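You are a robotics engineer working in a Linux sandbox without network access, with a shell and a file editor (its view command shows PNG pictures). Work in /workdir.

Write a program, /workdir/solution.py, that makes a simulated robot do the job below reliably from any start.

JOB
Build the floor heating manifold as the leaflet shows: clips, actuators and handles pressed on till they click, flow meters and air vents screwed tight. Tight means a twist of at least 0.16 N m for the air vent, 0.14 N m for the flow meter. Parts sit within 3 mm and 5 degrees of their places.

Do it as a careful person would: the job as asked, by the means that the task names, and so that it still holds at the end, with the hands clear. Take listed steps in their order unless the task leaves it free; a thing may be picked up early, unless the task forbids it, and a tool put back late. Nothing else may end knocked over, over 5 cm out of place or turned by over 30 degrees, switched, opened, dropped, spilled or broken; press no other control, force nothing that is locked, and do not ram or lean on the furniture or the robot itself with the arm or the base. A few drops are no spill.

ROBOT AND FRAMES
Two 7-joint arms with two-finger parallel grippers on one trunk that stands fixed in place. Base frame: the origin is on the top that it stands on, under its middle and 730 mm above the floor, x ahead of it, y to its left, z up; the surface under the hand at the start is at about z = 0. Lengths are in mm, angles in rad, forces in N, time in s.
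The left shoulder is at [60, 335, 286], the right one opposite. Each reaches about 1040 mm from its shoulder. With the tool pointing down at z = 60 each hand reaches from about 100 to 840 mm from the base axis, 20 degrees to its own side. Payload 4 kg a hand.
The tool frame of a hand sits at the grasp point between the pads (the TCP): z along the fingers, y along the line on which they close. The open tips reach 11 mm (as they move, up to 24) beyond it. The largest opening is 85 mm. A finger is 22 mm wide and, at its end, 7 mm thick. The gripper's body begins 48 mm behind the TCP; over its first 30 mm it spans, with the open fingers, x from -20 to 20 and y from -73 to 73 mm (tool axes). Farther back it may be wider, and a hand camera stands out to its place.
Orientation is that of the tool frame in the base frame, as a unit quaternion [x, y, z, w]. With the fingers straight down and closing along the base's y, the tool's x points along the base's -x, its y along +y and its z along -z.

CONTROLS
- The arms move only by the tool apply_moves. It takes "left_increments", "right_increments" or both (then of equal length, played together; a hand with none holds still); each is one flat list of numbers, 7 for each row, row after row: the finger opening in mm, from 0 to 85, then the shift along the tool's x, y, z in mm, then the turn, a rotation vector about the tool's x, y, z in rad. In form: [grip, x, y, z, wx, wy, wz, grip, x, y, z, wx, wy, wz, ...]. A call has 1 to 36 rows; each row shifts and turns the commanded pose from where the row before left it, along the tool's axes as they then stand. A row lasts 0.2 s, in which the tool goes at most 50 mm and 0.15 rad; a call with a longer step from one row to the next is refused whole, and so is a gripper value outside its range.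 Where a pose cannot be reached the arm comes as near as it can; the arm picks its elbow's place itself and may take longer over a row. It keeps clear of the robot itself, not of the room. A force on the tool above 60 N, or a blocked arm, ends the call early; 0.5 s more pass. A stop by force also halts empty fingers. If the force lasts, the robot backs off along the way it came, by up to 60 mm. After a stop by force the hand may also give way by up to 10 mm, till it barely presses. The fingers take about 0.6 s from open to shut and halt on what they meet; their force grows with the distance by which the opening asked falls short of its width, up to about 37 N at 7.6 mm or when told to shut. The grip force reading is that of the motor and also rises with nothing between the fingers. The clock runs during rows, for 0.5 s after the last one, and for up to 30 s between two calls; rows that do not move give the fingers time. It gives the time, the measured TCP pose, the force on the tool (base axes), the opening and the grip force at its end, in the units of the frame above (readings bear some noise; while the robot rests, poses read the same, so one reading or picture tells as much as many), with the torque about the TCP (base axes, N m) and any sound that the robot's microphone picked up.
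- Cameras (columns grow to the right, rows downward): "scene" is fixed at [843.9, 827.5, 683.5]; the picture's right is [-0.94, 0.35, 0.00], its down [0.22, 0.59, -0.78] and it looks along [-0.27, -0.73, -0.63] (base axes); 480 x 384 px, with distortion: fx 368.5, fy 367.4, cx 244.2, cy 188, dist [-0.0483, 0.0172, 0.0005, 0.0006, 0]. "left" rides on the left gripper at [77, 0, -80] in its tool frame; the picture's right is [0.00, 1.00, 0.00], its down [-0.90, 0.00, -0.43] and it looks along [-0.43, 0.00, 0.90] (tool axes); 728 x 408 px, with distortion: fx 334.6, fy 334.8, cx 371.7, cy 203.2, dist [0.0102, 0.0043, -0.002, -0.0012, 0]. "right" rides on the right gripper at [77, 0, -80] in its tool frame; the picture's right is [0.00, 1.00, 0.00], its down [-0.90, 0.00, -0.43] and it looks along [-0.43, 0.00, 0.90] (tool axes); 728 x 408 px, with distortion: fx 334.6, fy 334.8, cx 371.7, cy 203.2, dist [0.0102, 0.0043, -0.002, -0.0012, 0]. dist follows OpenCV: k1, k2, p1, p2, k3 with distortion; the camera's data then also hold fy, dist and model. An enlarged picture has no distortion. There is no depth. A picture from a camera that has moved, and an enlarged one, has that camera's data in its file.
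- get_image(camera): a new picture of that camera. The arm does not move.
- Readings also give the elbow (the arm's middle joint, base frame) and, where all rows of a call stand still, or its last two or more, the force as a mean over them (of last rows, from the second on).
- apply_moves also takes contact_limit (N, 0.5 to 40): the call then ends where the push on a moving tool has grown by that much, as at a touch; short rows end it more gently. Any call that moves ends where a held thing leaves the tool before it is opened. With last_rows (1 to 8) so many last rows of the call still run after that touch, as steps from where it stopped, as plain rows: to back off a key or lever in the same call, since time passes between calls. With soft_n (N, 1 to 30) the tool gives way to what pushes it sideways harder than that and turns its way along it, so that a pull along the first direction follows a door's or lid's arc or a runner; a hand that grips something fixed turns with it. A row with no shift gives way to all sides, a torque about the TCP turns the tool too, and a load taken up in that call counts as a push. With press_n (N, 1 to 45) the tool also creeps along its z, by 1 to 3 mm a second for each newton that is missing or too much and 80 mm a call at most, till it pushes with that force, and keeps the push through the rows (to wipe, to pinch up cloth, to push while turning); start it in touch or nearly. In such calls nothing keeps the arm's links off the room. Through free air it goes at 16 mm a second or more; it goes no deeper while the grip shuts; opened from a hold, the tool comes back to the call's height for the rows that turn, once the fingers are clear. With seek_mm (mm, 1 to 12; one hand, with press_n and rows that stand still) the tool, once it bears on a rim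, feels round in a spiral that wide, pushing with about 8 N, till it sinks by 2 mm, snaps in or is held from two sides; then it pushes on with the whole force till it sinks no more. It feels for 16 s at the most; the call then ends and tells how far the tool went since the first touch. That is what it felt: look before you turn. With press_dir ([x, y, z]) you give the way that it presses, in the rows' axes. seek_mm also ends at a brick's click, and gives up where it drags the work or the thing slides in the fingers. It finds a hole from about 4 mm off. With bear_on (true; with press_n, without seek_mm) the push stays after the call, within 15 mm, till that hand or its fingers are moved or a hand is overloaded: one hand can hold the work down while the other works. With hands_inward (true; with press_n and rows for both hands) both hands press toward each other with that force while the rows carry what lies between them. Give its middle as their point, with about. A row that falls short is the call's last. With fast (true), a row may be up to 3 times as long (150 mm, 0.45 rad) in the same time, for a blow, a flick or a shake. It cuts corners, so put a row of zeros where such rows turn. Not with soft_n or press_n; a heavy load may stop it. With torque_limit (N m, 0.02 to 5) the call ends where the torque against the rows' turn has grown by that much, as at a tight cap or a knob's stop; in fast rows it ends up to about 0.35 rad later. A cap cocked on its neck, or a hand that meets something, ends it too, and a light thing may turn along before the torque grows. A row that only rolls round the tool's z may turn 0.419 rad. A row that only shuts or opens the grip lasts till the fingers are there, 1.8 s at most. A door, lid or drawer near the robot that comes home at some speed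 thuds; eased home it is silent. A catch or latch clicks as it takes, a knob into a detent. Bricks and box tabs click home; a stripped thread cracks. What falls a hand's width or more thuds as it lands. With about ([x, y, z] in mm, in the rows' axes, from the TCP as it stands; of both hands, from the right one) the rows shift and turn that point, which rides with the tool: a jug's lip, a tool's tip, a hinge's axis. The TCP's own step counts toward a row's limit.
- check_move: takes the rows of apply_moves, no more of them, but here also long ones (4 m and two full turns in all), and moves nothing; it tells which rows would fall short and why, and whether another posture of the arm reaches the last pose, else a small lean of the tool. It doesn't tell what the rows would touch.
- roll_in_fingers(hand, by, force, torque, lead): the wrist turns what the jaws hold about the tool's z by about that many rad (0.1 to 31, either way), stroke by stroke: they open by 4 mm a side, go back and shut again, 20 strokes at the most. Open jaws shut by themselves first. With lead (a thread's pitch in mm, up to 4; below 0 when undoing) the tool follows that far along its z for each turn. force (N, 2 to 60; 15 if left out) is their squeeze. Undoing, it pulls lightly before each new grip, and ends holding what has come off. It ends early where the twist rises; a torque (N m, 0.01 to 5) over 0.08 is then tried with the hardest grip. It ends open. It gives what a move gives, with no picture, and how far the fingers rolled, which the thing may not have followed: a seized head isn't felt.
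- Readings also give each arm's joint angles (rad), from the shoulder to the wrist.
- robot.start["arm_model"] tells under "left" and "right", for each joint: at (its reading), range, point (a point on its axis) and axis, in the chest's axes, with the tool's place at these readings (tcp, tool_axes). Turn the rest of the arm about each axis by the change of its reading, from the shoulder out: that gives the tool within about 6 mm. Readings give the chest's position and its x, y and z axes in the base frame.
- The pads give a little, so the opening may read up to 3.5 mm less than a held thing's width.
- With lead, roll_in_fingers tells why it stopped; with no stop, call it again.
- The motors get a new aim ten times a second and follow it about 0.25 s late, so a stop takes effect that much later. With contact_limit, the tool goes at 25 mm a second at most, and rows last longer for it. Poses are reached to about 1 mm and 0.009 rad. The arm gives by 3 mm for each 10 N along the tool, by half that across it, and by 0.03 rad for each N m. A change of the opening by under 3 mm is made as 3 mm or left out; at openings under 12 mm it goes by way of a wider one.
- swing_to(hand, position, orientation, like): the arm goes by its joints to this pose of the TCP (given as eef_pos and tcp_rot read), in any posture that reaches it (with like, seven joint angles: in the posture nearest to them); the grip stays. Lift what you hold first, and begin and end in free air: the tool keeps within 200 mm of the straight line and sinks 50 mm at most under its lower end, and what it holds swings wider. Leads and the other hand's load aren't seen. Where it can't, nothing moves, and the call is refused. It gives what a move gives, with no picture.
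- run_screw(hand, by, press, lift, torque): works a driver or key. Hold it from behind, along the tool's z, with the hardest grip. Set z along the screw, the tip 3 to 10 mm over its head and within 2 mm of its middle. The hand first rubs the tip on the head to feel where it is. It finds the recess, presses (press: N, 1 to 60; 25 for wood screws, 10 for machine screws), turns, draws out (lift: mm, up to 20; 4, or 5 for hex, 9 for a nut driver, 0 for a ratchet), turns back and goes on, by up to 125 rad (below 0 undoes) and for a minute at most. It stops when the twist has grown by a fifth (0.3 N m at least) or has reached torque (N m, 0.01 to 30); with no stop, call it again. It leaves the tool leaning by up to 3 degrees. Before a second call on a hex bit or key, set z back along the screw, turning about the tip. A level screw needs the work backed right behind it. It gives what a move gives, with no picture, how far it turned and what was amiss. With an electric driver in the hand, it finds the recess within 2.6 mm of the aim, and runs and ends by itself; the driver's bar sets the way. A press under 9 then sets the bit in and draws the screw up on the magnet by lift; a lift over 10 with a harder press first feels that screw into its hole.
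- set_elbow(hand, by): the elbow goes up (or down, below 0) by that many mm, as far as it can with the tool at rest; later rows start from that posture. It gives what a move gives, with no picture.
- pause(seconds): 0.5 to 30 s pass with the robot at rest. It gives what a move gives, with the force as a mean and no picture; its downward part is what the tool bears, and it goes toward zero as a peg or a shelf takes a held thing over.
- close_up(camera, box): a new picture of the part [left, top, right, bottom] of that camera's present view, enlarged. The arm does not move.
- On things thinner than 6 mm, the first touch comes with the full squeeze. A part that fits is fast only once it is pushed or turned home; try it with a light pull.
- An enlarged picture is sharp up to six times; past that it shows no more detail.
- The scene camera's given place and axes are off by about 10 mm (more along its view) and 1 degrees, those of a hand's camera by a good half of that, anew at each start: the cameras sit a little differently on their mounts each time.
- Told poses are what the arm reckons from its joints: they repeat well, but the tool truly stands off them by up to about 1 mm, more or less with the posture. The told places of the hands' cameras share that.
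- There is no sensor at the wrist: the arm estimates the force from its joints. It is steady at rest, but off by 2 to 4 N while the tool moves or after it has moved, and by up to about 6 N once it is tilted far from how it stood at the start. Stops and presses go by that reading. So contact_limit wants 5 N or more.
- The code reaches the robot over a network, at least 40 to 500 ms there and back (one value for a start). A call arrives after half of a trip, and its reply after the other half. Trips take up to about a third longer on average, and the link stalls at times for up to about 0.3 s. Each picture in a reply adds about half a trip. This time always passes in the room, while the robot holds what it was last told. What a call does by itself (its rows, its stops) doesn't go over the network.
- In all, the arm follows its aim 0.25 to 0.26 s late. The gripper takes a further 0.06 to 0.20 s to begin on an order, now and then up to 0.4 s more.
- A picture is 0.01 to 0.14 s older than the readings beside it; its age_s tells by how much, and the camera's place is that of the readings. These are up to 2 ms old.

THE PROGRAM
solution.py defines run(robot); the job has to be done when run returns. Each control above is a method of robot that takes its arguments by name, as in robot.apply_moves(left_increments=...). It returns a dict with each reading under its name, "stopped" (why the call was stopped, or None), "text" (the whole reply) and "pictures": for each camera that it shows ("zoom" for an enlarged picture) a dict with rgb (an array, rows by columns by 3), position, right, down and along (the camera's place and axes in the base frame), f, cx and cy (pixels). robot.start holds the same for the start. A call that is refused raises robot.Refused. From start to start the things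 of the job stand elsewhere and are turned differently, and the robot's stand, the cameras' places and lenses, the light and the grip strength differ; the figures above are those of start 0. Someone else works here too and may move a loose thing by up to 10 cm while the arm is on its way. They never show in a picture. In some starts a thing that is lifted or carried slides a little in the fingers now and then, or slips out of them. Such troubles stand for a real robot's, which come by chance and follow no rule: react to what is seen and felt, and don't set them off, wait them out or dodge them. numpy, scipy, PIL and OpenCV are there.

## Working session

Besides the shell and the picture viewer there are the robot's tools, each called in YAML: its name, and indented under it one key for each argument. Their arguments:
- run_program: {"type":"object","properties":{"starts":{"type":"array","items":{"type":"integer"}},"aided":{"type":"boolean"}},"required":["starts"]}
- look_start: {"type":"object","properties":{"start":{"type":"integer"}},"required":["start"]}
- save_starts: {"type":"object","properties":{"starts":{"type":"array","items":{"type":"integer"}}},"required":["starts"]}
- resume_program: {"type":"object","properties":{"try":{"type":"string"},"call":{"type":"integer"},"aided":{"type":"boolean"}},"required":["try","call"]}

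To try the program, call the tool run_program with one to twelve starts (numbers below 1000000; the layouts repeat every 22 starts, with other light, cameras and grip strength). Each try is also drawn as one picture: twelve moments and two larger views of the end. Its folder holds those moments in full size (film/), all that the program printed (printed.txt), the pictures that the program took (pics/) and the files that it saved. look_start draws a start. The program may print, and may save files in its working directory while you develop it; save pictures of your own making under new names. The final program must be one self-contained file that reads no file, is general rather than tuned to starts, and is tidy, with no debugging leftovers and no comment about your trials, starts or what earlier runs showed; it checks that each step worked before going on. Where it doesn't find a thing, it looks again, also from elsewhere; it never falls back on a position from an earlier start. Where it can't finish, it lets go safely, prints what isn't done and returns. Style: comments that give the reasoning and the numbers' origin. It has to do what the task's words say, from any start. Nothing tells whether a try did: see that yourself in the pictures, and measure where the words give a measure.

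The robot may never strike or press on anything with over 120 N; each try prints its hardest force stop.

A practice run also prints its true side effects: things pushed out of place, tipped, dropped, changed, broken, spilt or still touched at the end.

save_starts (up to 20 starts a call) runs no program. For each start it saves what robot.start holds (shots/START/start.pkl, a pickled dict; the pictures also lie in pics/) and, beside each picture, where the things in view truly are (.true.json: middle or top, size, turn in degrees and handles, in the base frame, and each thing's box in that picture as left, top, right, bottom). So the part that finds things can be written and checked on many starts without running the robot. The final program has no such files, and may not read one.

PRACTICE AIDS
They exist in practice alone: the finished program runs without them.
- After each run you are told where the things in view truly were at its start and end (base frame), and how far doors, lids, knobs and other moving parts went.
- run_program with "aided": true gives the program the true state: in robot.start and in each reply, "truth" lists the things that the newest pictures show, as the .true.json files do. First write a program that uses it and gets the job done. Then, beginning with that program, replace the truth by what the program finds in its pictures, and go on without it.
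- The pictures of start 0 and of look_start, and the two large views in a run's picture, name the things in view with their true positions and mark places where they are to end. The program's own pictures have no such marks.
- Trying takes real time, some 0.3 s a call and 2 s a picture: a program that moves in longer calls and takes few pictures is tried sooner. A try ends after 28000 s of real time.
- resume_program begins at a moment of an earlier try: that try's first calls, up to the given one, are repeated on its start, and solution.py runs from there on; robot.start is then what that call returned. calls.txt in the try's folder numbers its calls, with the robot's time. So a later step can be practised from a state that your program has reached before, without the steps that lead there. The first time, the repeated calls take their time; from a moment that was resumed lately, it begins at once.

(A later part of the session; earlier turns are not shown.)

```bash
cd /workdir && cat dev/35_find.py dev/40_room.py
```

```text
# ---------------------------------------------------------------------------------------------
# The bench: what stands where.
# ---------------------------------------------------------------------------------------------

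class Bench:
    """The kit's frame, and what is known to stand and lie on the table."""

    TABLE = (-760, 480), (-276, 262)  # the part of the table top that is searched

    def __init__(self, plate):
        self.frame = shift(*plate.T[:2, 3]) @ turn(Z, yaw_of(plate.T))
        self.plate, self.woodwork = plate, Thing(WOODWORK, self.frame)
        self.furniture = [plate, self.woodwork, Thing(TRUNK, np.eye(4))]
        self.bars, self.fitted, self.loose = {}, [], []
        self.reserved = (-280, 220), (-280, 130)  # nothing is put down there: the manifold's place and the bars' way to it

    @property
    def fixed(self):
        return self.furniture + list(self.bars.values()) + self.fitted

    def besides(self, *things):
        return [t for t in self.fixed + self.loose if t not in things]

    def local(self, points):
        return apply(inv(self.frame), points)

    def within(self, points, area, margin=0.0):
        local = self.local(points)
        return np.all([(local[..., i] > lo + margin) & (local[..., i] < hi - margin) for i, (lo, hi) in enumerate(area)], axis=0)

    def ground(self, points, margin=0.0):
        return MAT_TOP * self.within(points, MAT, margin)

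    def peril(self, points):
        """About how likely a part that falls at each point is to end out of reach: on the floor, or in the manifold.

        It rolls some 60 mm on the mat and three times as far on the bare table.
        """
        local, (low, high) = self.local(points)[..., :2], np.transpose(MAT) + (np.transpose(self.TABLE) - np.transpose(MAT)) / 3
        return np.exp(-np.minimum(local - low, high - local).min(-1).clip(0) / 60) + 0.5 * self.within(points, MANIFOLD)

    def tracks(self, start, end):
        """Ways to carry a part along: directly or by the lane, and first out from among its neighbours to any side."""
        (x0, y0, z), (x1, y1, _) = self.local([start, end])
        ways = [[], [(x1, LANE)], [(x0, y1)], [(x1, y0)], [(x0, LANE)]] + [[(x, LANE), (x1, LANE)] for x in (x0, -270, 215)]
        exits = [[]] + [[(x0 + 50 * np.cos(a), y0 + 50 * np.sin(a))] for a in np.arange(8) * np.pi / 4]
        return [apply(self.frame, polyline([(x, y, z) for x, y in [(x0, y0), *out, *way, (x1, y1)]])) for out in exits for way in ways]

    def over_bar(self, points):
        found = np.zeros(points.shape[:-1], bool)
        for bar in self.bars.values():
            x, y, _ = np.moveaxis(apply(inv(bar.T), points), -1, 0)
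            found |= (x > -217) & (x < 160) & (np.abs(y) < 18)
        return found

    def way_out(self, thing):
        """The shift that takes a part out from under a bar; none, for most."""
        for bar in self.bars.values():
            x, y, z = apply(inv(bar.T) @ thing.T, thing.kind.shape.skin).T
            under = (x > -217) & (x < 160) & (np.abs(y) < 17) & (z < -26)
            if under.any() and thing.kind in LOOSE:
                side = np.sign(y.mean())
                return shift(*(17 - side * y[under]).max() * side * bar.T[:3, 1])
        return np.eye(4)


def is_same(kind, A, B, mm, rad):
    """Whether two poses of a part differ by less than that, its symmetry aside."""
    return (np.linalg.norm(apply(A, kind.shape.middle) - apply(B, kind.shape.middle)) < mm
            and A[:3, 2] @ B[:3, 2] > np.cos(rad) and (kind.fold == ROUND or abs(A[:3, 0] @ B[:3, 0]) > np.cos(rad)))


def overlap(a, b):
    """The share of a's surface that lies in b: well inside it, or also on its surface if b may be the same part."""
    if np.linalg.norm(a.middle - b.middle) > a.kind.shape.radius + b.kind.shape.radius:
        return 0.0
    return np.mean(b.kind.shape.gap(apply(inv(b.T) @ a.T, a.kind.shape.skin[::7])) < (0.5 if b.kind in LOOSE else -1.8))


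def guesses(kind, seed, views, bench, rng, count=3):
    """A few unlike poses near a point in which the part's outline matches the views."""
    shape = kind.shape
    corners = shape.corners[::1 + len(shape.corners) // 60] - shape.middle
    lift = max(seed[2] - MAT_TOP - 25, 0)  # on a bar, it may hang down its sides or lie on its ports

    def heights(turns, middles):
        points = corners @ turns.transpose(0, 2, 1) + middles[:, None]
        return (points[..., 2] - bench.ground(points, 2)).min(1)

    def cost(turns, middles, size):
        poses = np.tile(np.eye(4), (len(turns), 1, 1))
        poses[:, :3, :3], poses[:, :3, 3] = turns, middles - turns @ shape.middle
        colour, edge = mismatch(kind, poses, views, 5 + 7 * size)
        height = heights(turns, middles)
        return poses, colour + (1 - size / 2) * edge + 0.03 * np.maximum(-2 - height, 0) + 0.004 * np.maximum(height - 3 - 1.5 * lift, 0)

    # Most parts lie on a side, so most trial poses do; the others lean any way.  The best of them
    # each breed ever closer variants and keep their own best, which keeps them unlike.
    sides = Rotation.from_rotvec(np.outer(rng.uniform(0, 7, 1600), Z)) * Rotation.create_group('O')[rng.integers(24, size=1600)]
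    turns = np.concatenate([sides.as_matrix(), Rotation.random(800, random_state=rng).as_matrix()])
    middles = seed + rng.normal(0, 10, (len(turns), 3))
    middles[:, 2] += lift * rng.uniform(0.7, 1.5, len(turns)) - heights(turns, middles)
    poses, costs = cost(turns, middles, 1.2)
    for size, lines in ((1, 60), (0.8, 50), (0.6, 40), (0.5, 30), (0.4, 24), (0.3, 20), (0.2, 16)):
        if costs.min() > 0.95 and size < 0.5:
            return []
        best = np.argsort(costs)[:lines]
        steps = rng.normal(0, size, (lines, 16, 6)) * [4, 4, 1.5, 0.15, 0.15, 0.25] * rng.uniform(0.3, 1.5, (lines, 16, 1))
        steps[:, 0] = 0
        turns = Rotation.from_rotvec(steps[..., 3:].reshape(-1, 3)).as_matrix() @ np.repeat(turns[best], 16, axis=0)
        middles = (middles[best, None] + steps[..., :3]).reshape(-1, 3)
        poses, costs = cost(turns, middles, size)
        best = 16 * np.arange(lines) + costs.reshape(lines, 16).argmin(1)
        turns, middles, poses, costs = turns[best], middles[best], poses[best], costs[best]
    chosen = []
    for i in np.argsort(costs):
        if costs[i] < costs.min() + 0.2 and not any(is_same(kind, poses[i], T, 6, 0.35) for T in chosen):
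            chosen.append(poses[i])
    return [Thing(kind, T) for T in chosen[:count]]


def refine(thing, views, others=(), **options):
    """Fits a thing's outline, and notes how well edges and colours then agree with it."""
    others = [o for o in others if np.linalg.norm(o.middle - thing.middle) < o.kind.shape.radius + 70]
    share = fit(thing, views, others=others, **options)
    colour, edge = mismatch(thing.kind, thing.T[None], views, 6)[:, 0]
    thing.quality = (share + 1 - edge) / 2 - colour / 2
    return thing.quality


def refit(thing, shifts, views, others=(), toll=0.0, **options):
    """The best fit of a thing from several shifted starts, as a fit finds only edges a few mm off.

    Each of the first 5 mm that it ends off the given pose takes a toll from its worth.
    """
    return max((Thing(thing.kind, shift(*offset) @ thing.T) for offset in shifts),
               key=lambda t: refine(t, views, others, **options) - toll * min(np.linalg.norm(t.middle - thing.middle), 5))


GOOD, FAIR, SURE = 0.35, 0.45, 0.55  # a part in plain view gets about 0.7, and what only looks like one under 0.45


def seeds(colour, views, bench, centre, radius):
    """Points near a centre where the views agree on a small patch of a colour, the clearest first."""
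    steps, k = np.arange(-radius, radius + 1, 4.0), COLOURS.index(colour)
    grid = np.stack([*np.meshgrid(steps, steps), np.zeros((len(steps),) * 2)], axis=2) + [centre[0], centre[1], 0]
    grid[..., 2] = np.where(bench.over_bar(grid), BAR_IN_SADDLES, bench.ground(grid)) + (25 if colour == 'white' else 12)
    votes, count = np.zeros((2, len(steps), len(steps)), np.float32)
    for view in views:
        pixels = view.project(grid)
        shown = sample((view.misses[k] >= 0).astype(np.uint8), pixels) * view.sees(grid)
        votes += shown * (sample(view.colours[k], pixels) / 255)
        count += shown
    votes = (votes / np.maximum(count, min(2, len(views)))) ** 2
    votes = cv2.GaussianBlur(votes, (0, 0), 1.5) - cv2.GaussianBlur(votes, (0, 0), 9)
    votes *= bench.within(grid, bench.TABLE, 3) & (np.linalg.norm(grid[..., :2] - centre[:2], axis=2) < radius)
    peaks = (votes == cv2.dilate(votes, np.ones((7, 7)))) & (votes > (0.3 if colour == 'white' else 0.1))
    return grid[peaks][np.argsort(-votes[peaks])]


def find_parts(views, bench, centre, radius, known, kinds=LOOSE, rivals=()):
    """The loose parts within a radius, other than the known things; of rivals for a place, the best."""
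    rng, trials, sure = np.random.default_rng(0), list(rivals), list(known)
    for colour in ('red', 'brass', 'blue', 'white', 'dark'):
        for seed in seeds(colour, views, bench, centre, radius):
            near = sorted((v for v in views if v.sees(seed[None])[0]), key=lambda v: np.linalg.norm(v.pose[:3, 3] - seed) / v.f)[:4]
            for kind in kinds:
                if colour in (kind.colour, kind.shape.colours[1]) and all(t.kind.shape.gap(apply(inv(t.T), [seed]))[0] > 4 for t in sure):
                    things = guesses(kind, seed, near, bench, rng)
                    things.sort(key=lambda t: -refine(t, near, sure))
                    trials += things
                    sure += [t for t in things[:1] if t.quality > SURE]
    found = []
    for thing in sorted(trials, key=lambda t: -t.quality):
        if thing.quality > GOOD and all(overlap(thing, t) < 0.08 for t in known + found):
            found.append(thing)
    return found


def find_leaflet(views, bench):
    """The leaflet, by its lower edge and its sides; it stands somewhere behind the plate."""
    top = LEAFLET.shape.corners[2] * [0, 1, 1]
    lines = [(np.linspace((-210, 0, 6), (210, 0, 6), 30), X)] + [(np.linspace((x, 0, 6), top * 0.7 + x * X, 14), unit(top)) for x in (-210, 210)]

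    def score(x):
        poses, total = bench.frame @ level_poses(x * [1, 1, 0], x[:, 2]), 0
        for points, tangent in lines:
            seen, count = 0, 4
            for view in views:
                C = inv(view.pose) @ poses
                strength, shown, _ = edge_strength(view, points @ C[:, :3, :3].transpose(0, 2, 1) + C[:, None, :3, 3], C[:, None, :3, :3] @ tangent)
                seen, count = seen + (strength * shown).sum(1), count + shown.sum(1)
            total = total + seen / count
        return total / 3

    rng = np.random.default_rng(0)
    x = rng.uniform((-200, 115, -0.35), (200, 260, 0.35), (12000, 3))
    for size in (8, 5, 3, 2):
        best = x[np.argsort(-score(x))[:100]]
        x = np.vstack([best, np.repeat(best, 15, axis=0) + rng.normal(0, size, (1500, 3)) * [1.5, 1, 0.005]])
    x = x[score(x).argmax()]
    return Thing(LEAFLET, bench.frame @ shift(x[0], x[1]) @ turn(Z, x[2]))


def find_bar(colour, views, bench, low, high):
    """A bar whose tube lies within bounds on its place and on its roll, pitch and yaw in the kit's frame."""
    kind, rng = BARS[colour], np.random.default_rng(0)

    def poses(x):
        T = level_poses(x[:, :3], x[:, 5])
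        T[:, :3, :3] = Rotation.from_euler('xyz', x[:, 3:]).as_matrix()
        return bench.frame @ T @ inv(TUBE)

    def cost(x, size):
        return mismatch(kind, poses(x), views, 5 + 7 * size).sum(0)

    x = rng.uniform(low, high, (6000, 6))
    costs = cost(x, 1.2)
    for size, lines in ((1, 100), (0.8, 80), (0.6, 60), (0.5, 50), (0.4, 40), (0.3, 30), (0.2, 20), (0.15, 20)):
        steps = rng.normal(0, size, (lines, 24, 6)) * [8, 4, 5, 0.2, 0.025, 0.025] * rng.uniform(0.3, 1.5, (lines, 24, 1))
        steps[:, 0] = 0
        x = np.clip(x[np.argsort(costs)[:lines], None] + steps, low, high)
        costs = cost(x.reshape(-1, 6), size).reshape(lines, 24)
        x, costs = x[np.arange(lines), costs.argmin(1)], costs.min(1)
    bars = [Thing(kind, T) for T in poses(x[np.argsort(costs)[:5]])]
    return max(bars, key=lambda bar: refine(bar, views, doubt=np.where(np.equal(low, high), LEVEL, ANY_POSE)))


def settle(thing, bench):
    """Takes out what a fit leaves loose: a part that nearly rests on level ground does, and a round one has any spin."""
    kind = thing.kind
    ups = np.vstack([Z, -Z, *kind.sides, *kind.ready])
    if kind.fold == ROUND:
        thing.T = thing.T @ turn(Z, np.arctan2(thing.T[2, 1], thing.T[2, 0]))
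    up = ups[(ups @ thing.T[2, :3]).argmax()]
    middle = shift(*thing.middle)
    T = middle @ tip_onto(thing.T[:3, :3] @ up, Z) @ inv(middle) @ thing.T
    corners = apply(T, kind.shape.corners)
    gap = corners[:, 2].min() - bench.ground(thing.middle)
    if up @ thing.T[2, :3] > np.cos(0.08) and (abs(gap) < 2 or kind in THERMOMETERS.values()):
        thing.T = raised(T, -gap * (abs(gap) < 2))
# ---------------------------------------------------------------------------------------------
# Room for the hand.  Everything is come at from above, so a map of heights tells what is free.
# ---------------------------------------------------------------------------------------------

HEADROOM = 2.0  # over a thing; heights are known to about 1 mm, and the arm keeps to them as well


def box_points(lo, hi, spacing):
    """Points all over the faces of a box."""
    grid = np.stack(np.meshgrid(*(np.linspace(a, b, int((b - a) / spacing) + 2) for a, b in zip(lo, hi))), axis=-1).reshape(-1, 3)
    return grid[((grid == lo) | (grid == hi)).any(1)]


@functools.lru_cache(None)
def hand_points(opening):
    """Points all over the gripper; they are sparse on its body, which is taken 4 mm larger for that."""
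    fingers = [box_points(lo, hi, 4 if hi[0] - lo[0] < 23 and hi[1] - lo[1] < 14 else 8) for lo, hi in finger_boxes(opening)]
    return np.vstack(fingers + [box_points(lo - 4, hi + 4, 15) for lo, hi in HAND_BOXES]).astype(np.float32)


class Relief:
    """The height of the table and of some things on it, for each square mm of the kit's frame."""

    CORNER, SIZE = np.array([-900, -480]), np.array([1700, 1000])
    MARGINS = (0, 2, 4, 6, 9, 12)

    def __init__(self, bench, things):
        self.bench, self.to_map = bench, shift(*-self.CORNER) @ inv(bench.frame)
        heights = np.zeros(self.SIZE, np.float32)
        (x0, y0), (x1, y1) = np.transpose(MAT) - self.CORNER
        heights[x0:x1, y0:y1] = MAT_TOP
        heights[:, bench.TABLE[1][1] - self.CORNER[1]:] = 130  # the back of the table isn't surveyed, and clothes lie there
        for thing in things:
            T, shape = self.to_map @ thing.T, thing.kind.shape
            for (_, corners), faces in zip(shape.solids, np.split(shape.faces @ inv(T), shape.first_face[1:])):
                ends = apply(T, corners)[:, :2]
                (x0, y0), (x1, y1) = np.clip([ends.min(0), ends.max(0) + 2], 0, self.SIZE).astype(int)
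                room = -(np.stack(np.mgrid[x0:x1, y0:y1], axis=2) @ faces[:, :2].T + faces[:, 3])
                up = faces[:, 2] > 0.05
                top = ((room[..., up] + 0.5) / faces[up, 2]).min(2)
                within = (room - faces[:, 2] * top[..., None] > -0.6).all(2)
                heights[x0:x1, y0:y1] = np.maximum(heights[x0:x1, y0:y1], (top - 0.5) * within)
        self.maps = []  # the heights with everything widened by each of MARGINS
        for more in np.diff(self.MARGINS, prepend=0):
            heights = cv2.dilate(heights, cv2.getStructuringElement(cv2.MORPH_ELLIPSE, (2 * more + 1,) * 2))
            self.maps.append(heights.astype(np.float16))

    def cells(self, in_map):
        x, y = ((in_map[..., i] + 0.5).clip(0, self.SIZE[i] - 1).astype(np.int32) for i in (0, 1))
        return x * int(self.SIZE[1]) + y

    def room(self, poses, points):
        """For points carried to each of the poses, the widest margin that they keep sideways; -1: none."""
        poses, found = (self.to_map @ np.reshape(poses, (-1, 4, 4))).astype(np.float32), []
        for T in np.array_split(poses, len(poses) // 100 + 1):
            q = points @ T[:, :3, :3].transpose(0, 2, 1) + T[:, None, :3, 3]
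            cells, z, free = self.cells(q), q[..., 2] - HEADROOM, np.arange(len(T))
            found.append(np.full(len(T), -1))
            for margin, heights in zip(self.MARGINS, self.maps):
                free = free[(heights.ravel()[cells[free]] <= z[free]).all(1)]
                found[-1][free] = margin
        return np.concatenate(found)

    def rise(self, T, points, margin=12):
        """How far points carried at a pose must go up to be level with the tops of all that is within a margin."""
        q = apply(self.to_map @ T, points)
        return (self.maps[np.searchsorted(self.MARGINS[:-1], margin)].ravel()[self.cells(q)] - q[:, 2]).max()

    def elbow_room(self, points):
        """For points on the table, the distance to the nearest thing that stands on it or on the mat."""
        return distance_to(self.maps[0] > MAT_TOP + 1).ravel()[self.cells(apply(self.to_map, points))]


class Unseen:
    """Stands in for the relief till the table has been seen: the leaflet, its tallest thing, may be anywhere."""

    @staticmethod
    def rise(T, points):
        q = apply(T, points)
        return (np.where(TRUNK.shape.gap(q) < 15, *(kind.shape.corners[:, 2].max() for kind in (TRUNK, LEAFLET))) - q[:, 2]).max()
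```

```bash
cd /workdir && cat dev/45_arm.py
```

```text
# ---------------------------------------------------------------------------------------------
# An arm.  Its shoulder and wrist are ball joints, so its postures can be worked out directly; the
# lengths and the joints' ranges are those of the robot's arm model.
# ---------------------------------------------------------------------------------------------

UPPER_ARM, FOREARM, HAND = 420.8, 314.4, 309.5
JOINT_RANGE = np.array([(-3.054, 3.054), (-2.199, 2.199), (-3.054, 3.054), (0.035, 2.531), (-3.054, 3.054), (-2.042, 2.042), (-3.054, 3.054)])
SWIVELS = np.radians(np.arange(-45, 61, 15))  # of the elbow, from straight up toward its own side
DOWN = turn(Y, np.pi)  # fingers down, the camera on the robot's side
UNREACHABLE = 100.0


class Stuck(Exception):
    """A move can't be made, or didn't do what it was meant to."""


class Hopeless(Exception):
    """There is no point in another attempt."""


def zyz(M):
    return np.stack([np.arctan2(M[..., 1, 2], M[..., 0, 2]), np.arccos(M[..., 2, 2].clip(-1, 1)), np.arctan2(M[..., 2, 1], -M[..., 2, 0])], axis=-1)


class Arm:
    def __init__(self, robot, side):
        self.robot, self.side = robot, side
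        self.sign = 1 if side == 'left' else -1
        self.shoulder = np.array([60, 335 * self.sign, 286.0])
        self.senses = np.array([-self.sign, 1, self.sign, 1, self.sign, 1, self.sign])
        self.camera, self.grip = Camera(), 85
        self.load = self.grasp = None  # what the fingers hold, posed in the tool's frame, and how they took it
        self.lost = None  # what last left the fingers, posed where the hand then stopped
        self.whole = None  # the last picture that wasn't enlarged
        self.to_leaflet = None  # from the base frame to that of the sheet, once it has been found
        self.shunned = []  # poses that it has failed to get to
        self.clicked = self.popped = False  # whether a catch was heard to take, or to let go, since these were cleared
        self.note(robot.start)
        self.aim = self.tool  # where the tool is taken to come to rest; the next rows build on it

    def note(self, reply):
        position, quaternion, self.joints, self.force, self.torque, self.opening = (
            np.array(reply[f'{self.side}_{name}'], float)
            for name in ('eef_pos', 'tcp_rot', 'joint angles', 'contact_force', 'ft_torque', 'opening'))
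        self.tool = pose(position, Rotation.from_quat(quaternion).as_matrix())
        self.rested = False
        self.twisted = self.joints[1] < 0 or abs(self.joints[2]) > 2.2  # the shoulder has turned inside out
        if self.joints[1] < 0:  # the same place of the elbow, in the angles that postures() gives
            self.joints[:3] = wrap(self.joints[:3] * [1, -1, 1] + [np.pi, 0, np.pi])
        self.clicked |= any(sound in str(reply.get('heard')) for sound in ('snap', 'click'))
        self.popped |= 'pop' in str(reply.get('heard'))
        return reply

    def check_hold(self, reply):
        """Raises if the load is gone, or the fingers have closed further than it lets them; the pads give by up to 3.5 mm."""
        load = self.load
        if load and (self.opening < 1.5 or 'left the tool' in str(reply['stopped'])):
            self.load, self.lost = None, Thing(load.kind, self.tool @ load.T)
            raise Stuck(f'the {load.kind.name} slipped out of the fingers')
        if load and self.opening < self.grasp.width - 3.5:
            self.grasp = dataclasses.replace(self.grasp, width=float(self.opening))
            raise Stuck(f'the {load.kind.name} has shifted in the fingers')

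    @property
    def points(self):
        """The gripper with its load."""
        if self.load is None:
            return hand_points(self.grip)
        return np.vstack([hand_points(int(self.opening)), apply(self.load.T, self.load.kind.shape.skin)]).astype(np.float32)

    def reach(self, T):
        """The line from the shoulder to the wrist."""
        return T[:3, 3] - HAND * T[:3, 2] - self.shoulder

    def postures(self, T):
        """The joint angles for each swivel and either flip of the wrist, and how awkward each is."""
        line = self.reach(T)
        span = np.linalg.norm(line)
        bend = np.arccos(np.clip((span ** 2 - UPPER_ARM ** 2 - FOREARM ** 2) / (2 * UPPER_ARM * FOREARM), -1, 0.9999))
        lift = np.arctan2(FOREARM * np.sin(bend), UPPER_ARM + FOREARM * np.cos(bend))
        line = line / span
        up = unit(Z - line[2] * line)
        across = np.outer(np.cos(SWIVELS), up) + np.outer(np.sin(SWIVELS), self.sign * np.cross(up, line))
        hinge = np.cross(across, line)
        upper, fore = (np.stack([np.sin(a) * line - np.cos(a) * across, hinge, np.cos(a) * line + np.sin(a) * across], axis=2)
                       for a in (lift, lift - bend))
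        arm = np.column_stack([zyz(upper), np.full(len(SWIVELS), bend)])
        wrist = zyz(fore.transpose(0, 2, 1) @ T[:3, :3] * [-1, -1, 1])
        joints = np.vstack([np.hstack([arm, w]) for w in (wrist, wrap(wrist * [1, -1, 1] + [np.pi, 0, np.pi]))]) * self.senses
        spare = np.minimum(joints - JOINT_RANGE[:, 0], JOINT_RANGE[:, 1] - joints).min(1)
        awkward = 5 * np.maximum(0.4 - spare, 0) + 0.4 * np.abs(np.tile(SWIVELS, 2) - 0.15)
        awkward += 0.8 * (joints[:, 5] < 0) + 5 * np.maximum(0.35 - np.abs(joints[:, 5]), 0)  # a flipped or a straight wrist
        awkward += np.interp(np.pi / 2 - np.arcsin(line[2]) - lift, (-0.08, 0, 0.2), (UNREACHABLE, 5, 0))  # leaning back twists the shoulder
        awkward += 10 * sum(np.linalg.norm(self.reach(W) - span * line) < 50 and W[:3, 0] @ T[:3, 0] > 0.9 for W in self.shunned)
        # The links are 90 mm thick, and the arm picks its elbow's swivel itself.  It halts with them 125 mm from the mast's axis.
        elbows = self.shoulder + UPPER_ARM * upper[np.abs(SWIVELS - 0.25) < 0.3, :, 2]
        links = np.linspace(self.shoulder + [[0 * line], [span * line]], elbows, 12)
        awkward += np.interp(np.linalg.norm(links[..., :2] - MAST, axis=3).min(), (139, 140, 190), (UNREACHABLE, 3, 0))
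        if self.to_leaflet is not None:
            links = apply(self.to_leaflet, links)
            awkward += np.interp(np.linalg.norm(links - links.clip(*SHEET), axis=3).min(), (56, 57, 85), (UNREACHABLE, 3, 0))
        return joints, awkward + UNREACHABLE * (spare < 0.1)

    def posture(self, *poses):
        """The easiest posture at the first of some poses from which rows reach the others, and its cost."""
        joints, awkward = map(np.array, zip(*map(self.postures, poses)))
        costs = awkward.max(0) + UNREACHABLE * (np.abs(joints - joints[0]).max((0, 2)) > 1.5)
        return joints[0, costs.argmin()], costs.min()

    def cost(self, *poses):
        return self.posture(*poses)[1]

    def tool_at(self, joints):
        q = joints * self.senses
        T = shift(*self.shoulder) @ pose(R=Rotation.from_euler('ZYZ', q[:3]).as_matrix()) @ shift(z=UPPER_ARM) @ turn(Y, q[3])
        return T @ shift(z=FOREARM) @ pose(R=Rotation.from_euler('ZYZ', q[4:] + [0, 0, np.pi]).as_matrix()) @ shift(z=HAND)

    def is_at(self, T, mm):
        way = inv(self.tool) @ T
        return np.linalg.norm(way[:3, 3]) < mm and np.linalg.norm(rotvec(way)) < mm / 100

    def fly(self, relief, T, *later):
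        """Goes to a pose, in a posture that also suits the later ones; over things, if they are in the way."""
        goal, cost = self.posture(T, *later)
        if cost >= UNREACHABLE:
            raise Stuck('a pose is out of reach')
        # Rows are quicker than a swing, but they can't flip the wrist or right the shoulder, and they leave the elbow to the arm.
        if goal[5] * self.joints[5] > 0 and not self.twisted:
            self.follow(self.load and self.low_way(relief, T, goal) or self.high_way(relief, T, goal))
            if self.is_at(T, 8) and not self.twisted and (cost < 1.2 or self.load or np.abs(self.joints - goal).max() < 0.2):
                return
        self.swing(relief, T, goal)
        self.follow(self.high_way(relief, T, goal))
        if not self.is_at(T, 8):
            self.aim = self.tool
            self.shunned.append(T)
            raise Stuck('a flight fell short')

    def arc(self, A, a, B, b, count=None):
        """The tool's poses as the joints go evenly from a to b, bent so that they begin at A and end at B."""
        poses = [self.tool_at(q) for q in np.linspace(a, b, count or int(np.abs(a - b).max() / 0.02) + 2)]
        bends = np.linspace(*([*D[:3, 3], *rotvec(D)] for D in (inv(poses[0]) @ A, inv(poses[-1]) @ B)), len(poses))
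        return [W @ nudge(bend) for W, bend in zip(poses, bends)]

    def lifted(self, T, joints, height):
        """A pose that much higher, drawn in or out where the arm needs it, and a posture for it like the given one."""
        if height < 5:
            return T, joints
        inward = unit((self.shoulder - T[:3, 3]) * [1, 1, 0])
        poses = [shift(*(d * inward + height * Z)) @ T for d in (0, 40, -40, 80, -80, 130)]
        q, awkward = map(np.array, zip(*map(self.postures, poses)))
        i, k = np.unravel_index((awkward + np.abs(q - joints).sum(2) + np.arange(len(poses))[:, None]).argmin(), awkward.shape)
        return poses[i], q[i, k]

    def high_way(self, relief, T, goal):
        """Legs of poses that lead to a goal: directly, or else up, over and down, no higher than need be."""
        if self.is_at(T, 2):
            return []
        points, ways = self.points, []
        start = raised(self.aim, depth + 14) if (depth := relief.rise(self.aim, points)) > -3 else self.aim
        most = max(-12, *(relief.rise(W, points) + 3 for W in (start, T)))
        for more in (-np.inf, 8, 40, 90, 160, 250):
            level = max(start[2, 3], T[2, 3]) + more
            (A, a), (B, b) = (self.lifted(W, q, level - W[2, 3]) for W, q in ((start, self.joints), (T, goal)))
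            legs = [straight(start, A), self.arc(A, a, B, b), straight(B, T)]
            if all(relief.rise(W, points) < most for leg in legs for W in leg[::2]):
                ways.append((max(map(self.cost, legs[1][::6])), [straight(self.aim, start), *legs]))
                if ways[-1][0] < max(self.cost(start), self.cost(T)) + 3:
                    break
        if not ways:
            self.shunned.append(T)
            raise Stuck('there is no free way')
        return min(ways, key=lambda way: way[0])[1]

    def low_way(self, relief, T, goal):
        """Legs that take the load just clear of what lies below, along the track where a fall would do least harm.

        The hand turns as it would if the joints went straight to the goal, but not in the first and last
        30 mm; what it has no time for on the way it does at the safest point.  None if the arm can't follow.
        """
        bench, middle, points = relief.bench, self.load.middle, self.points
        turns = self.arc(self.aim, self.joints, T, goal, 400)
        span = max(690, *(np.linalg.norm(self.reach(W)) for W in (self.aim, T)))  # the elbow stays bent by 0.7 rad
        least = int(np.abs(goal - self.joints).max() / 0.025) + 14

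        def along(track, stride):
            """The risk of a track, and every so many of the tool's poses along it."""
            halt = bench.peril(track).argmin()
            track = np.insert(track, [halt] * (least - len(track)), track[halt], axis=0)
            steps = np.arange(0, len(track), stride)
            poses = [turns[int(np.interp(i, (6, len(track) - 7), (0, len(turns) - 1)))] for i in steps]
            poses = [self.drawn_in(shift(*point - apply(W, middle)) @ W, point, span) for point, W in zip(track[steps], poses)]
            # Where the load was taken, all is known to a mm or two, so the margin starts small.
            heights = np.array([W[2, 3] + relief.rise(W, points, 2 + i) + 10 for i, W in zip(steps, poses)])
            heights[[0, -1]] = np.maximum(heights[[0, -1]], (self.aim[2, 3], T[2, 3]))
            heights = (heights - 4 * np.abs(steps - steps[:, None])).max(1)  # gentle slopes, which the lagging arm keeps to
            poses = [raised(W, z - W[2, 3]) for W, z in zip(poses, heights)]
            falls = np.array([apply(W, middle)[2] for W in poses]) - MAT_TOP
            return stride * (1 + bench.peril(track[steps]) * falls).sum(), poses

        worst = max(self.cost(self.aim), self.cost(T)) + 2
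        for track in sorted(bench.tracks(apply(self.aim, middle), apply(T, middle)), key=lambda track: along(track, 3)[0])[:20]:
            poses, joints = along(track, 1)[1], self.joints
            for W in poses[::3]:
                options, awkward = self.postures(W)
                best = (np.abs(options - joints).sum(1) + awkward).argmin()
                if awkward[best] > worst or np.abs(options[best] - joints).max() > 0.7:
                    break
                joints = options[best]
            else:
                return [straight(self.aim, poses[0]), poses, straight(poses[-1], T)]
        return None

    def drawn_in(self, T, pivot, span):
        """A pose tipped about a point till the wrist is about within a span of the shoulder."""
        line = self.reach(T)
        lever = np.cross(unit(line), self.shoulder + line - pivot)
        angle = np.clip((np.linalg.norm(line) - span) / np.linalg.norm(lever), 0, 0.5)
        return shift(*pivot) @ turn(unit(lever), angle) @ shift(*-pivot) @ T

    def follow(self, legs):
        """Goes by rows along legs of poses that lie close together."""
        mm, rad = (22, 0.11) if self.load else (48, 0.145)  # a load goes gently, so that it isn't flung if it slips
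        poses = [self.aim]
        for leg in legs:
            for W, after in zip(leg, leg[1:]):
                step = inv(poses[-1]) @ after
                if np.linalg.norm(step[:3, 3]) > mm or np.linalg.norm(rotvec(step)) > rad:
                    poses.append(W)
            if not np.allclose(leg[-1], leg[0], atol=0.01):
                poses += [leg[-1]] * 2  # the still row keeps the lagging arm from cutting the corner
        if len(poses) > 1:
            self.trace(poses[1:] + poses[-1:])
            self.rested = True

    def trace(self, poses, **options):
        """Goes through some poses, a row to each."""
        for i in range(0, len(poses), 36):
            steps = [inv(A) @ B for A, B in zip([self.aim] + poses[i:], poses[i:i + 36])]
            self.aim = poses[i + len(steps) - 1]
            stopped = self.play([[*step[:3, 3], *rotvec(step)] for step in steps], **options)['stopped']
            if stopped:
                raise Stuck(f'a move was stopped: {stopped}')

    def swing(self, relief, T, goal):
        """Goes by the joints to a posture like the goal, high over its pose, if the robot agrees to."""
        points = self.points
        for clearance in (60, 130, 200, 300):  # a swing is refused close to things
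            (A, a), (B, b) = (self.lifted(W, q, relief.rise(W, points) + clearance) for W, q in ((self.aim, self.joints), (T, goal)))
            if all(relief.rise(W, points) < -30 for W in self.arc(A, a, B, b)[::2]):
                self.follow(self.high_way(relief, A, a))
                with contextlib.suppress(self.robot.Refused):
                    # Short pieces keep the tool near their straight line, as swing_to asks.
                    for q in np.linspace(self.joints, b, int(np.abs(self.joints - b)[:6].max() / 0.8) + 2)[1:]:
                        W = self.tool_at(q)
                        reply = self.note(self.robot.swing_to(hand=self.side, position=W[:3, 3].tolist(), like=q.tolist(),
                                                              orientation=Rotation.from_matrix(W[:3, :3]).as_quat().tolist()))
                        self.aim = self.tool
                        self.check_hold(reply)
                    return

    def play(self, rows, **options):
        flat = [float(x) for row in rows for x in (self.grip, *row)]
        try:
            reply = self.note(self.robot.apply_moves(**{f'{self.side}_increments': flat}, **options))
        except self.robot.Refused as why:
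            self.aim = self.tool
            raise Stuck(f'a move was refused: {why}')
        if reply['stopped'] or 'press_n' in options:
            self.aim = self.tool
        self.check_hold(reply)
        return reply

    def slide(self, T, step=20, **options):
        """Goes straight to a pose in rows of step mm; tells whether it got there without a stop."""
        way = inv(self.aim) @ T
        count = min(36, int(max(np.linalg.norm(way[:3, 3]) / step, np.linalg.norm(rotvec(way)) / 0.05)) + 1)
        twist = rotvec(way) / count
        self.aim = T
        stopped = self.play([(*turn(twist, -i)[:3, :3] @ way[:3, 3] / count, *twist) for i in range(count)], **options)['stopped']
        if not stopped and not self.is_at(T, 8):
            self.aim = self.tool
            self.shunned.append(T)
            raise Stuck('a move fell short')
        return not stopped

    def stay(self, rows, **options):
        return self.play(np.zeros((rows, 6)), **options)

    def roll(self, angle, **options):
        """Turns what the fingers hold, stroke by stroke; gives how far, and whether that ended at the torque asked for."""
        reply = self.note(self.robot.roll_in_fingers(hand=self.side, by=angle, force=20, **options))
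        self.aim = self.tool
        return float(reply['fingers rolled']), 'torque' in str(reply['stopped'])

    def fingers(self, opening):
        if opening != self.grip:
            self.grip = opening
            self.stay(1)

    def look(self, point=None, size=None):
        """A picture; with a point, an enlarged one that shows about size mm round it."""
        if not self.rested:  # the arm lags its aim, and a picture lags the readings
            self.stay(1)
            self.rested = True
        self.aim = self.tool  # long moves leave it a few mm off, as the tool's turn is told to 0.002 rad only
        if point is None:
            self.whole = View(self.robot.get_image(camera=self.side)['pictures'][self.side], self.camera, self.tool[:3, 3], self.opening)
            return self.whole
        limits, q = np.array(self.whole.rgba.shape[1::-1]), apply(inv(self.tool @ self.camera.mount), point)
        half = limits / 2 * np.clip(size * self.whole.f / q[2] / limits[1], 1 / 6, 1)
        middle = np.clip(self.whole.pixels(q), half, limits - half)
        reply = self.robot.close_up(camera=self.side, box=[int(x) for x in (*(middle - half), *(middle + half))])
        return View(reply['pictures']['zoom'], self.camera, self.tool[:3, 3], self.opening, 0.9 * q[2])
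```

```bash
cd /workdir && cat dev/50_plan.py
```

```text
# ---------------------------------------------------------------------------------------------
# Planning.  A part is fitted with a grip from straight above.  One that lies is first stood up: it
# is taken with the hand leaning one way, and put down with the hand leaning the other way.
# ---------------------------------------------------------------------------------------------

@dataclasses.dataclass
class Grasp:
    tool: np.ndarray  # in the part's frame
    width: float
    opening: int
    cost: float = 0.0
    up: np.ndarray = None  # the part's direction that points up once it is put down
    slack: float = 3.2  # how far from that width the fingers may halt


def top_grasps(kind, up=Z):
    """The grasps with which a part is fitted; best are those that close along the level while up points up."""
    height, width, opening = kind.hold
    tools = [shift(z=height) @ turn(Z, a) @ DOWN for a in np.arange(0, 2 * np.pi, np.pi / (12 if kind.fold == ROUND else 1))]
    return sorted((Grasp(tool, width, opening, 3 * abs(up @ tool[:3, 1])) for tool in tools), key=lambda grasp: grasp.cost)


def bar_grasps(bar):
    """Grasps across a bar's tube, best at its balance, which the valve puts 28 mm off its middle.

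    They are best deep, so that a bar that slides down stays between the fingers, and square to the
    tube; but the closing fingers square up a bar that lies rolled by up to 0.6 rad against them.
    """
    roll = np.arctan2(bar.T[2, 1], bar.T[2, 2])
    return sorted((Grasp(TUBE @ shift(x) @ turn(X, off) @ shift(z=height) @ turn(Z, a) @ DOWN, 30, opening,
                         abs(x + 28) / 15 + height / 20 + 5 * abs(off) + 2 * abs(roll + off) + opening / 60, slack=13)
                   for x in (-28, -46, -10) for off in np.arange(-4, 5) * 0.15 if abs(roll + off) < 0.9
                   for height in (-3, 3, 10, 17, 21) for opening in (52, 66, 82) for a in (0, np.pi)), key=lambda grasp: grasp.cost)


def lowest(corners, directions):
    return (corners @ np.transpose(directions)).min(0)


def turning_grasps(thing, ups, ground):
    """Grasps that clear the ground both as a part lies now and with one of ups pointing up."""
    kind, now, found = thing.kind, thing.T[2, :3], []
    floors = lowest(kind.shape.corners, ups)
    sideways, deep = np.meshgrid(np.arange(-12, 13, 4), np.arange(-8, 25, 1.0), indexing='ij')
    for line, width, patch in kind.pinches:
        slope, tip, opening = abs(line @ now), tip_of(width), int(width) + 16
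        if slope > 0.65:
            continue
        hand = np.vstack([box_corners(boxes).reshape(-1, 3) for boxes in (finger_boxes(width), finger_boxes(opening))]
                         + [box_corners(HAND_BOXES + [[-6] * 3, [6] * 3]).reshape(-1, 3)])
        for y, lean in itertools.product((line, -line), np.radians(np.arange(-65, 66, 5))):
            z = apply(turn(y, lean), unit((line @ now) * line - now))
            R = np.column_stack([np.cross(y, z), y, z])
            tilts, slopes = np.arccos(np.clip(-ups @ z, -1, 1)), np.abs(ups @ y)
            k = (tilts + 2 * slopes).argmin()
            if tilts[k] > 1.2 or slopes[k] > 0.3:
                continue
            # The pads are 22 wide and 37 long, and a part is safe only 1 mm within their rim.
            places = patch.mean(0) + sideways[..., None] * R[:, 0] + (deep[..., None] - tip) * z
            on_pad = (patch - places[..., None, :]) @ R
            held = (np.abs(on_pad[..., 0]) < 10) & (np.abs(on_pad[..., 2] - tip + 18.5) < 17.5)
            spread = np.hypot(*(np.where(held, on_pad[..., i], -99).max(2) - np.where(held, on_pad[..., i], 99).min(2) for i in (0, 2)))
            spread *= held.any(2)
            centre = (held @ patch) / np.maximum(held.sum(2), 1)[..., None]
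            clear = np.minimum(places @ now + lowest(hand, [now @ R]) + thing.T[2, 3] - ground,
                               places @ ups[k] + lowest(hand, [ups[k] @ R]) - floors[k])
            costs = (0.25 * np.maximum(14 - spread, 0) + 0.03 * np.abs(sideways) + 0.4 * np.maximum(3.5 - clear, 0)
                     + 0.03 * np.linalg.norm(centre - kind.shape.middle, axis=2)
                     + 0.1 * np.maximum(np.where(held, on_pad[..., 2], 99).min(2) - tip + 9, 0)
                     + UNREACHABLE * ((spread < 5) | (clear < HEADROOM + 0.1)))
            costs += 8 / width + 3 * (slope + slopes[k]) + 2 * sum(max(a - 0.5, 0) ** 2 for a in (abs(lean), tilts[k]))
            # Shallower grasps than the best are kept as well, for where something is in the fingers' way.
            found += [Grasp(pose(places[i, j], R), width, opening, costs[i, j], ups[k])
                      for i, best in enumerate(costs.argmin(1)) for j in range(best, -1, -2) if costs[i, j] < UNREACHABLE]
    return sorted(found, key=lambda grasp: grasp.cost)


def rough_grasps(thing, frame):
    """Grasps along any level line, for a part in a tight place; it may turn between the closing fingers."""
    found = []
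    for yaw, lean in itertools.product(np.radians(np.arange(0, 360, 15)), np.radians(np.arange(-30, 31, 10))):
        tool = inv(thing.T) @ pose(thing.middle, frame[:3, :3]) @ turn(Z, yaw) @ turn(Y, lean) @ DOWN
        skin = apply(inv(tool), thing.kind.shape.skin)
        for sideways in (0, -6, 6, -12, 12):
            strip = skin[np.abs(skin[:, 0] - sideways) < 13]
            for deep in range(18, -12, -3):  # how far past the part's middle the pads reach
                held = strip[strip[:, 2] < deep + 2]
                if len(held) < 20 or held[:, 2].min() > deep - 5 or np.ptp(held[:, 1]) < 0.9 * np.ptp(strip[:, 1]):
                    break
                low, high = held[:, 1].min(), held[:, 1].max()
                a, b = held[held[:, 1] < low + 1][:, ::2], held[held[:, 1] > high - 1][:, ::2]  # where the pads touch it
                askew = np.maximum(a.min(0) - b.max(0), b.min(0) - a.max(0)).clip(0).sum() / (high - low)
                width = 4 * int((high - low) / 4 + 1)
                cost = 4 * askew + abs(sideways) / 10 + 2 * lean ** 2 + max(6 - deep, 0) / 4
                found.append(Grasp(tool @ shift(sideways, (low + high) / 2, deep - tip_of(width)), width, width + 14, cost, slack=width - 2))
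    return sorted(found, key=lambda grasp: grasp.cost)


def only_pads_touch(kind, grasp):
    """Whether the rest of a part keeps clear of the closing fingers and of the palm."""
    boxes = np.vstack([finger_boxes(w) for w in (grasp.width + 2, grasp.opening)] + [HAND_BOXES]) + [[-2, 0, -2], [2, 0, 2]]
    q = apply(inv(grasp.tool), kind.shape.skin)[:, None]
    return not ((q > boxes[:, 0]) & (q < boxes[:, 1])).all(2).any()


def next_grasps(lying):
    """The best few unlike grasps with which to go on from the way that a part rests."""
    kind, up, found = lying.kind, lying.T[2, :3], []
    ups = kind.ready if up[2] > -0.9 else kind.sides  # one that is upside down takes two quarter turns
    for grasp in top_grasps(kind, up) if (kind.ready @ up).max() > 0.99 else turning_grasps(lying, ups, 0):
        if len(found) < 6 and not any(np.allclose(g.tool[:3, :3], grasp.tool[:3, :3]) for g in found) and only_pads_touch(kind, grasp):
            found.append(grasp)
    return found


def crowding(room):
    """The cost of a margin: parts are placed to about a mm, so 2 mm is the least that will do."""
    return np.interp(room, [0, 2, 4, 6, 9], [UNREACHABLE, 2.5, 0.9, 0.3, 0])


class Planner:
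    """Ways to take one thing and to put it down among the others, outside a circle (middle, radius) that is to be left free."""

    def __init__(self, bench, arms, thing, circle=(Z, 0)):
        self.bench, self.arms, self.thing, self.circle = bench, arms, thing, circle
        self.others = Relief(bench, bench.besides(thing))
        self.all = Relief(bench, bench.besides(thing) + [thing])
        self.way_out = bench.way_out(thing)

    def free(self, grasps):
        """Yields the grasps with room for the open and the closed fingers, at a narrower opening if need be."""
        for first in range(0, len(grasps), 200):
            found = []
            for width, opening in {(grasp.width, grasp.opening) for grasp in grasps[first:first + 200]}:
                group = [grasp for grasp in grasps[first:first + 200] if (grasp.width, grasp.opening) == (width, opening)]
                poses = np.array([self.thing.T @ grasp.tool for grasp in group])
                shut = self.others.room(poses, hand_points(int(width)))
                if self.way_out[:3, 3].any():
                    shut = np.minimum(shut, self.others.room(self.way_out @ poses, hand_points(int(width))))
                for size in (opening, opening - 6):
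                    room = np.minimum(shut, self.all.room(poses, hand_points(size)))
                    found += [dataclasses.replace(grasp, opening=size, cost=grasp.cost + cost)
                              for grasp, cost in zip(group, crowding(room)) if cost < UNREACHABLE]
            yield from sorted(found, key=lambda grasp: grasp.cost)

    def picks(self, grasps, also=lambda arm, grasp: 0):
        """(cost, arm, grasp) for the best grasps that an arm can reach, best first."""
        found, easy = [], {}
        for grasp in grasps:
            way = grasp.tool[:3, :3].tobytes()
            if way not in easy:
                easy[way] = [arm for arm in self.arms if arm.cost(self.thing.T @ grasp.tool) < UNREACHABLE]
        for grasp in self.free([grasp for grasp in grasps if easy[grasp.tool[:3, :3].tobytes()]]):
            if only_pads_touch(self.thing.kind, grasp):
                T = self.thing.T @ grasp.tool
                height = max(self.all.rise(T, hand_points(grasp.opening)) + 14, 60)  # from which the hand will come down
                for arm in easy[grasp.tool[:3, :3].tobytes()]:
                    cost = grasp.cost + arm.cost(raised(T, height), T) + (height - 60) / 100 + also(arm, grasp)
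                    found += [(cost, arm, grasp)] * bool(cost < UNREACHABLE)
            if len(found) >= 150:
                break
        return sorted(found, key=lambda pick: pick[0])

    def spots(self, arm, toward):
        """(cost, point) for free places on level ground, well within reach and on the way to a point."""
        bench = self.bench
        points = apply(bench.frame, [(x, y, 0) for x in range(-560, 440, 20) for y in range(-220, 200, 20)])
        on_mat, near_mat = (bench.within(points, MAT, margin) for margin in (32, -32))
        points[:, 2] = MAT_TOP * on_mat
        room, reach = self.others.elbow_room(points), np.linalg.norm((points - arm.shoulder)[:, :2], axis=1)
        way = sum(np.linalg.norm((points - end)[:, :2], axis=1) for end in (self.thing.middle, toward))
        costs = way / 200 + np.maximum(75 - room, 0) / 12 + np.maximum(np.abs(reach - 480) - 100, 0) / 40
        costs += 2.0 * ~on_mat + 3 * bench.peril(points)  # what slips or topples there may roll off the table
        costs[np.linalg.norm((points - self.circle[0])[:, :2], axis=1) < self.circle[1]] = UNREACHABLE
        costs[(near_mat & ~on_mat) | (room < 42) | bench.within(points, bench.reserved)] = UNREACHABLE
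        best = []
        for i in np.argsort(costs):
            if costs[i] < UNREACHABLE and len(best) < 14 and all(np.linalg.norm(points[i] - p) > 35 for _, p in best):
                best.append((costs[i], points[i]))
        return best

    def put_downs(self, arm, grasp, spots, worst=UNREACHABLE):
        """The best tool pose to let go at, with the grasp's side up, and its cost; that of taking it again is worst at most."""
        kind = self.thing.kind
        rest = tip_onto(grasp.up, Z) @ shift(*-kind.shape.middle)
        hand = np.vstack([hand_points(int(grasp.width)), hand_points(grasp.opening)])
        rest = raised(rest, -min(apply(rest, kind.shape.corners)[:, 2].min(), apply(rest @ grasp.tool, hand)[:, 2].min() - HEADROOM - 0.05))
        yaws = np.radians(np.arange(0, 360, 15))
        poses = np.concatenate([level_poses(point, yaws) @ rest for _, point in spots])
        tools = poses @ grasp.tool
        costs = np.repeat([cost for cost, _ in spots], len(yaws)) + 2 * crowding(self.others.room(tools, hand_points(grasp.opening)) - 3)
        picked = arm.posture(self.thing.T @ grasp.tool)[0]
        for i in np.flatnonzero(costs < UNREACHABLE):
            joints, cost = arm.posture(tools[i])
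            costs[i] += cost + 0.15 * np.abs(joints - picked).sum() + 3 * (joints[5] * picked[5] < 0)  # a flip takes a high swing
        best, grasps = (None, UNREACHABLE), next_grasps(Thing(kind, rest))
        for i in np.argsort(costs):
            if costs[i] < best[1]:
                cost = costs[i] + min(self.taking_again(poses[i], grasps), worst)
                if cost < best[1] and arm.cost(raised(tools[i], 60), tools[i]) < UNREACHABLE:
                    best = tools[i], cost
        return best

    def taking_again(self, T, grasps):
        """The cost of the best of some grasps, with the thing at a pose."""
        best = UNREACHABLE
        for grasp in grasps:
            cost = grasp.cost + crowding(self.others.room(T @ grasp.tool, hand_points(grasp.opening))[0] - 3) if grasp.cost < best else best
            if cost < best:
                best = min(best, cost + min(arm.cost(T @ grasp.tool) for arm in self.arms))
        return best

    def move(self, ups, toward):
        """(cost, arm, grasp, tool pose to let go at) that leaves the thing on a free place with one of ups up."""
        ground = self.bench.ground(apply(self.thing.T, self.thing.kind.shape.corners)).min()
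        picks = self.picks(turning_grasps(self.thing, ups, ground))
        spots = {arm: self.spots(arm, toward) for arm in self.arms}
        plans, tried = [], []
        for cost, arm, grasp in picks:
            if spots[arm] and len(plans) < 3 and len(tried) < 12 and not any(a is arm and np.allclose(R, grasp.tool[:3, :3]) for a, R in tried):
                tried.append((arm, grasp.tool[:3, :3]))
                T, more = self.put_downs(arm, grasp, spots[arm])
                plans += [(cost + more, arm, grasp, T)] * bool(more < UNREACHABLE)
        return min(plans, key=lambda plan: plan[0], default=None)

    def next_move(self, toward):
        """The move that stands the thing up, or else one that lays it where that is easier."""
        stand = self.move(self.thing.kind.ready, toward)
        if stand and stand[0] < 10:
            return stand
        lay = self.move(self.thing.kind.sides, toward)
        return lay if lay and (not stand or lay[0] + 4 < stand[0]) else stand

    def plain_move(self, toward):
        """The easiest move to a place where the thing can be taken well; it may stay any way up that it can rest."""
        return self.move(np.vstack([self.thing.kind.ready, self.thing.kind.sides] + [-Z] * bool(self.thing.tilt > 2.8)), toward)

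    def rough_move(self, _):
        """A move that only gets the thing out; where it is put down is left open."""
        return next((pick + (None,) for pick in self.picks(rough_grasps(self.thing, self.bench.frame))), None)


def sight(point, distance, yaw, lean=(0, 0, 0)):
    """The tool's pose from which the camera looks straight at a point."""
    return shift(*point) @ turn(lean) @ turn(Z, yaw) @ DOWN @ shift(*-apply(Camera.TOLD, distance * Z))


def viewpoints(arm, relief, point, distance, yaws):
    """(cost, pose) from which an arm can look at a point; it leans or stands back where it has to."""
    outward, found = np.cross(unit((point - arm.shoulder) * [1, 1, 0]), Z), []
    leans = [0 * Z] + [apply(turn(Z, k * np.pi / 4), angle * outward) for angle in (0.2, 0.4, 0.6, 0.8) for k in range(8)]
    for yaw, lean in itertools.product(yaws, leans):
        for back in (0, 40, 80, 140, 200):
            T = sight(point, distance + back, yaw, lean)
            if relief.rise(T, hand_points(85)) < -25 and apply(T, hand_points(85))[:, 2].min() > 80:  # over any loose part
                hidden = relief.rise(T @ Camera.TOLD, np.outer(np.arange(0, distance + back - 60, 10), Z)) > 0
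                cramped = max(130 - TRUNK.shape.gap(T[None, :3, 3])[0], 0)  # the camera swings 100 mm wide as the hand turns
                cost = arm.cost(T) + 3 * np.linalg.norm(lean) - abs(lean @ outward) + back / 80 + cramped / 15 + 3 * hidden
                found += [(cost, T)] * bool(cost < UNREACHABLE)
                break
    return found
```

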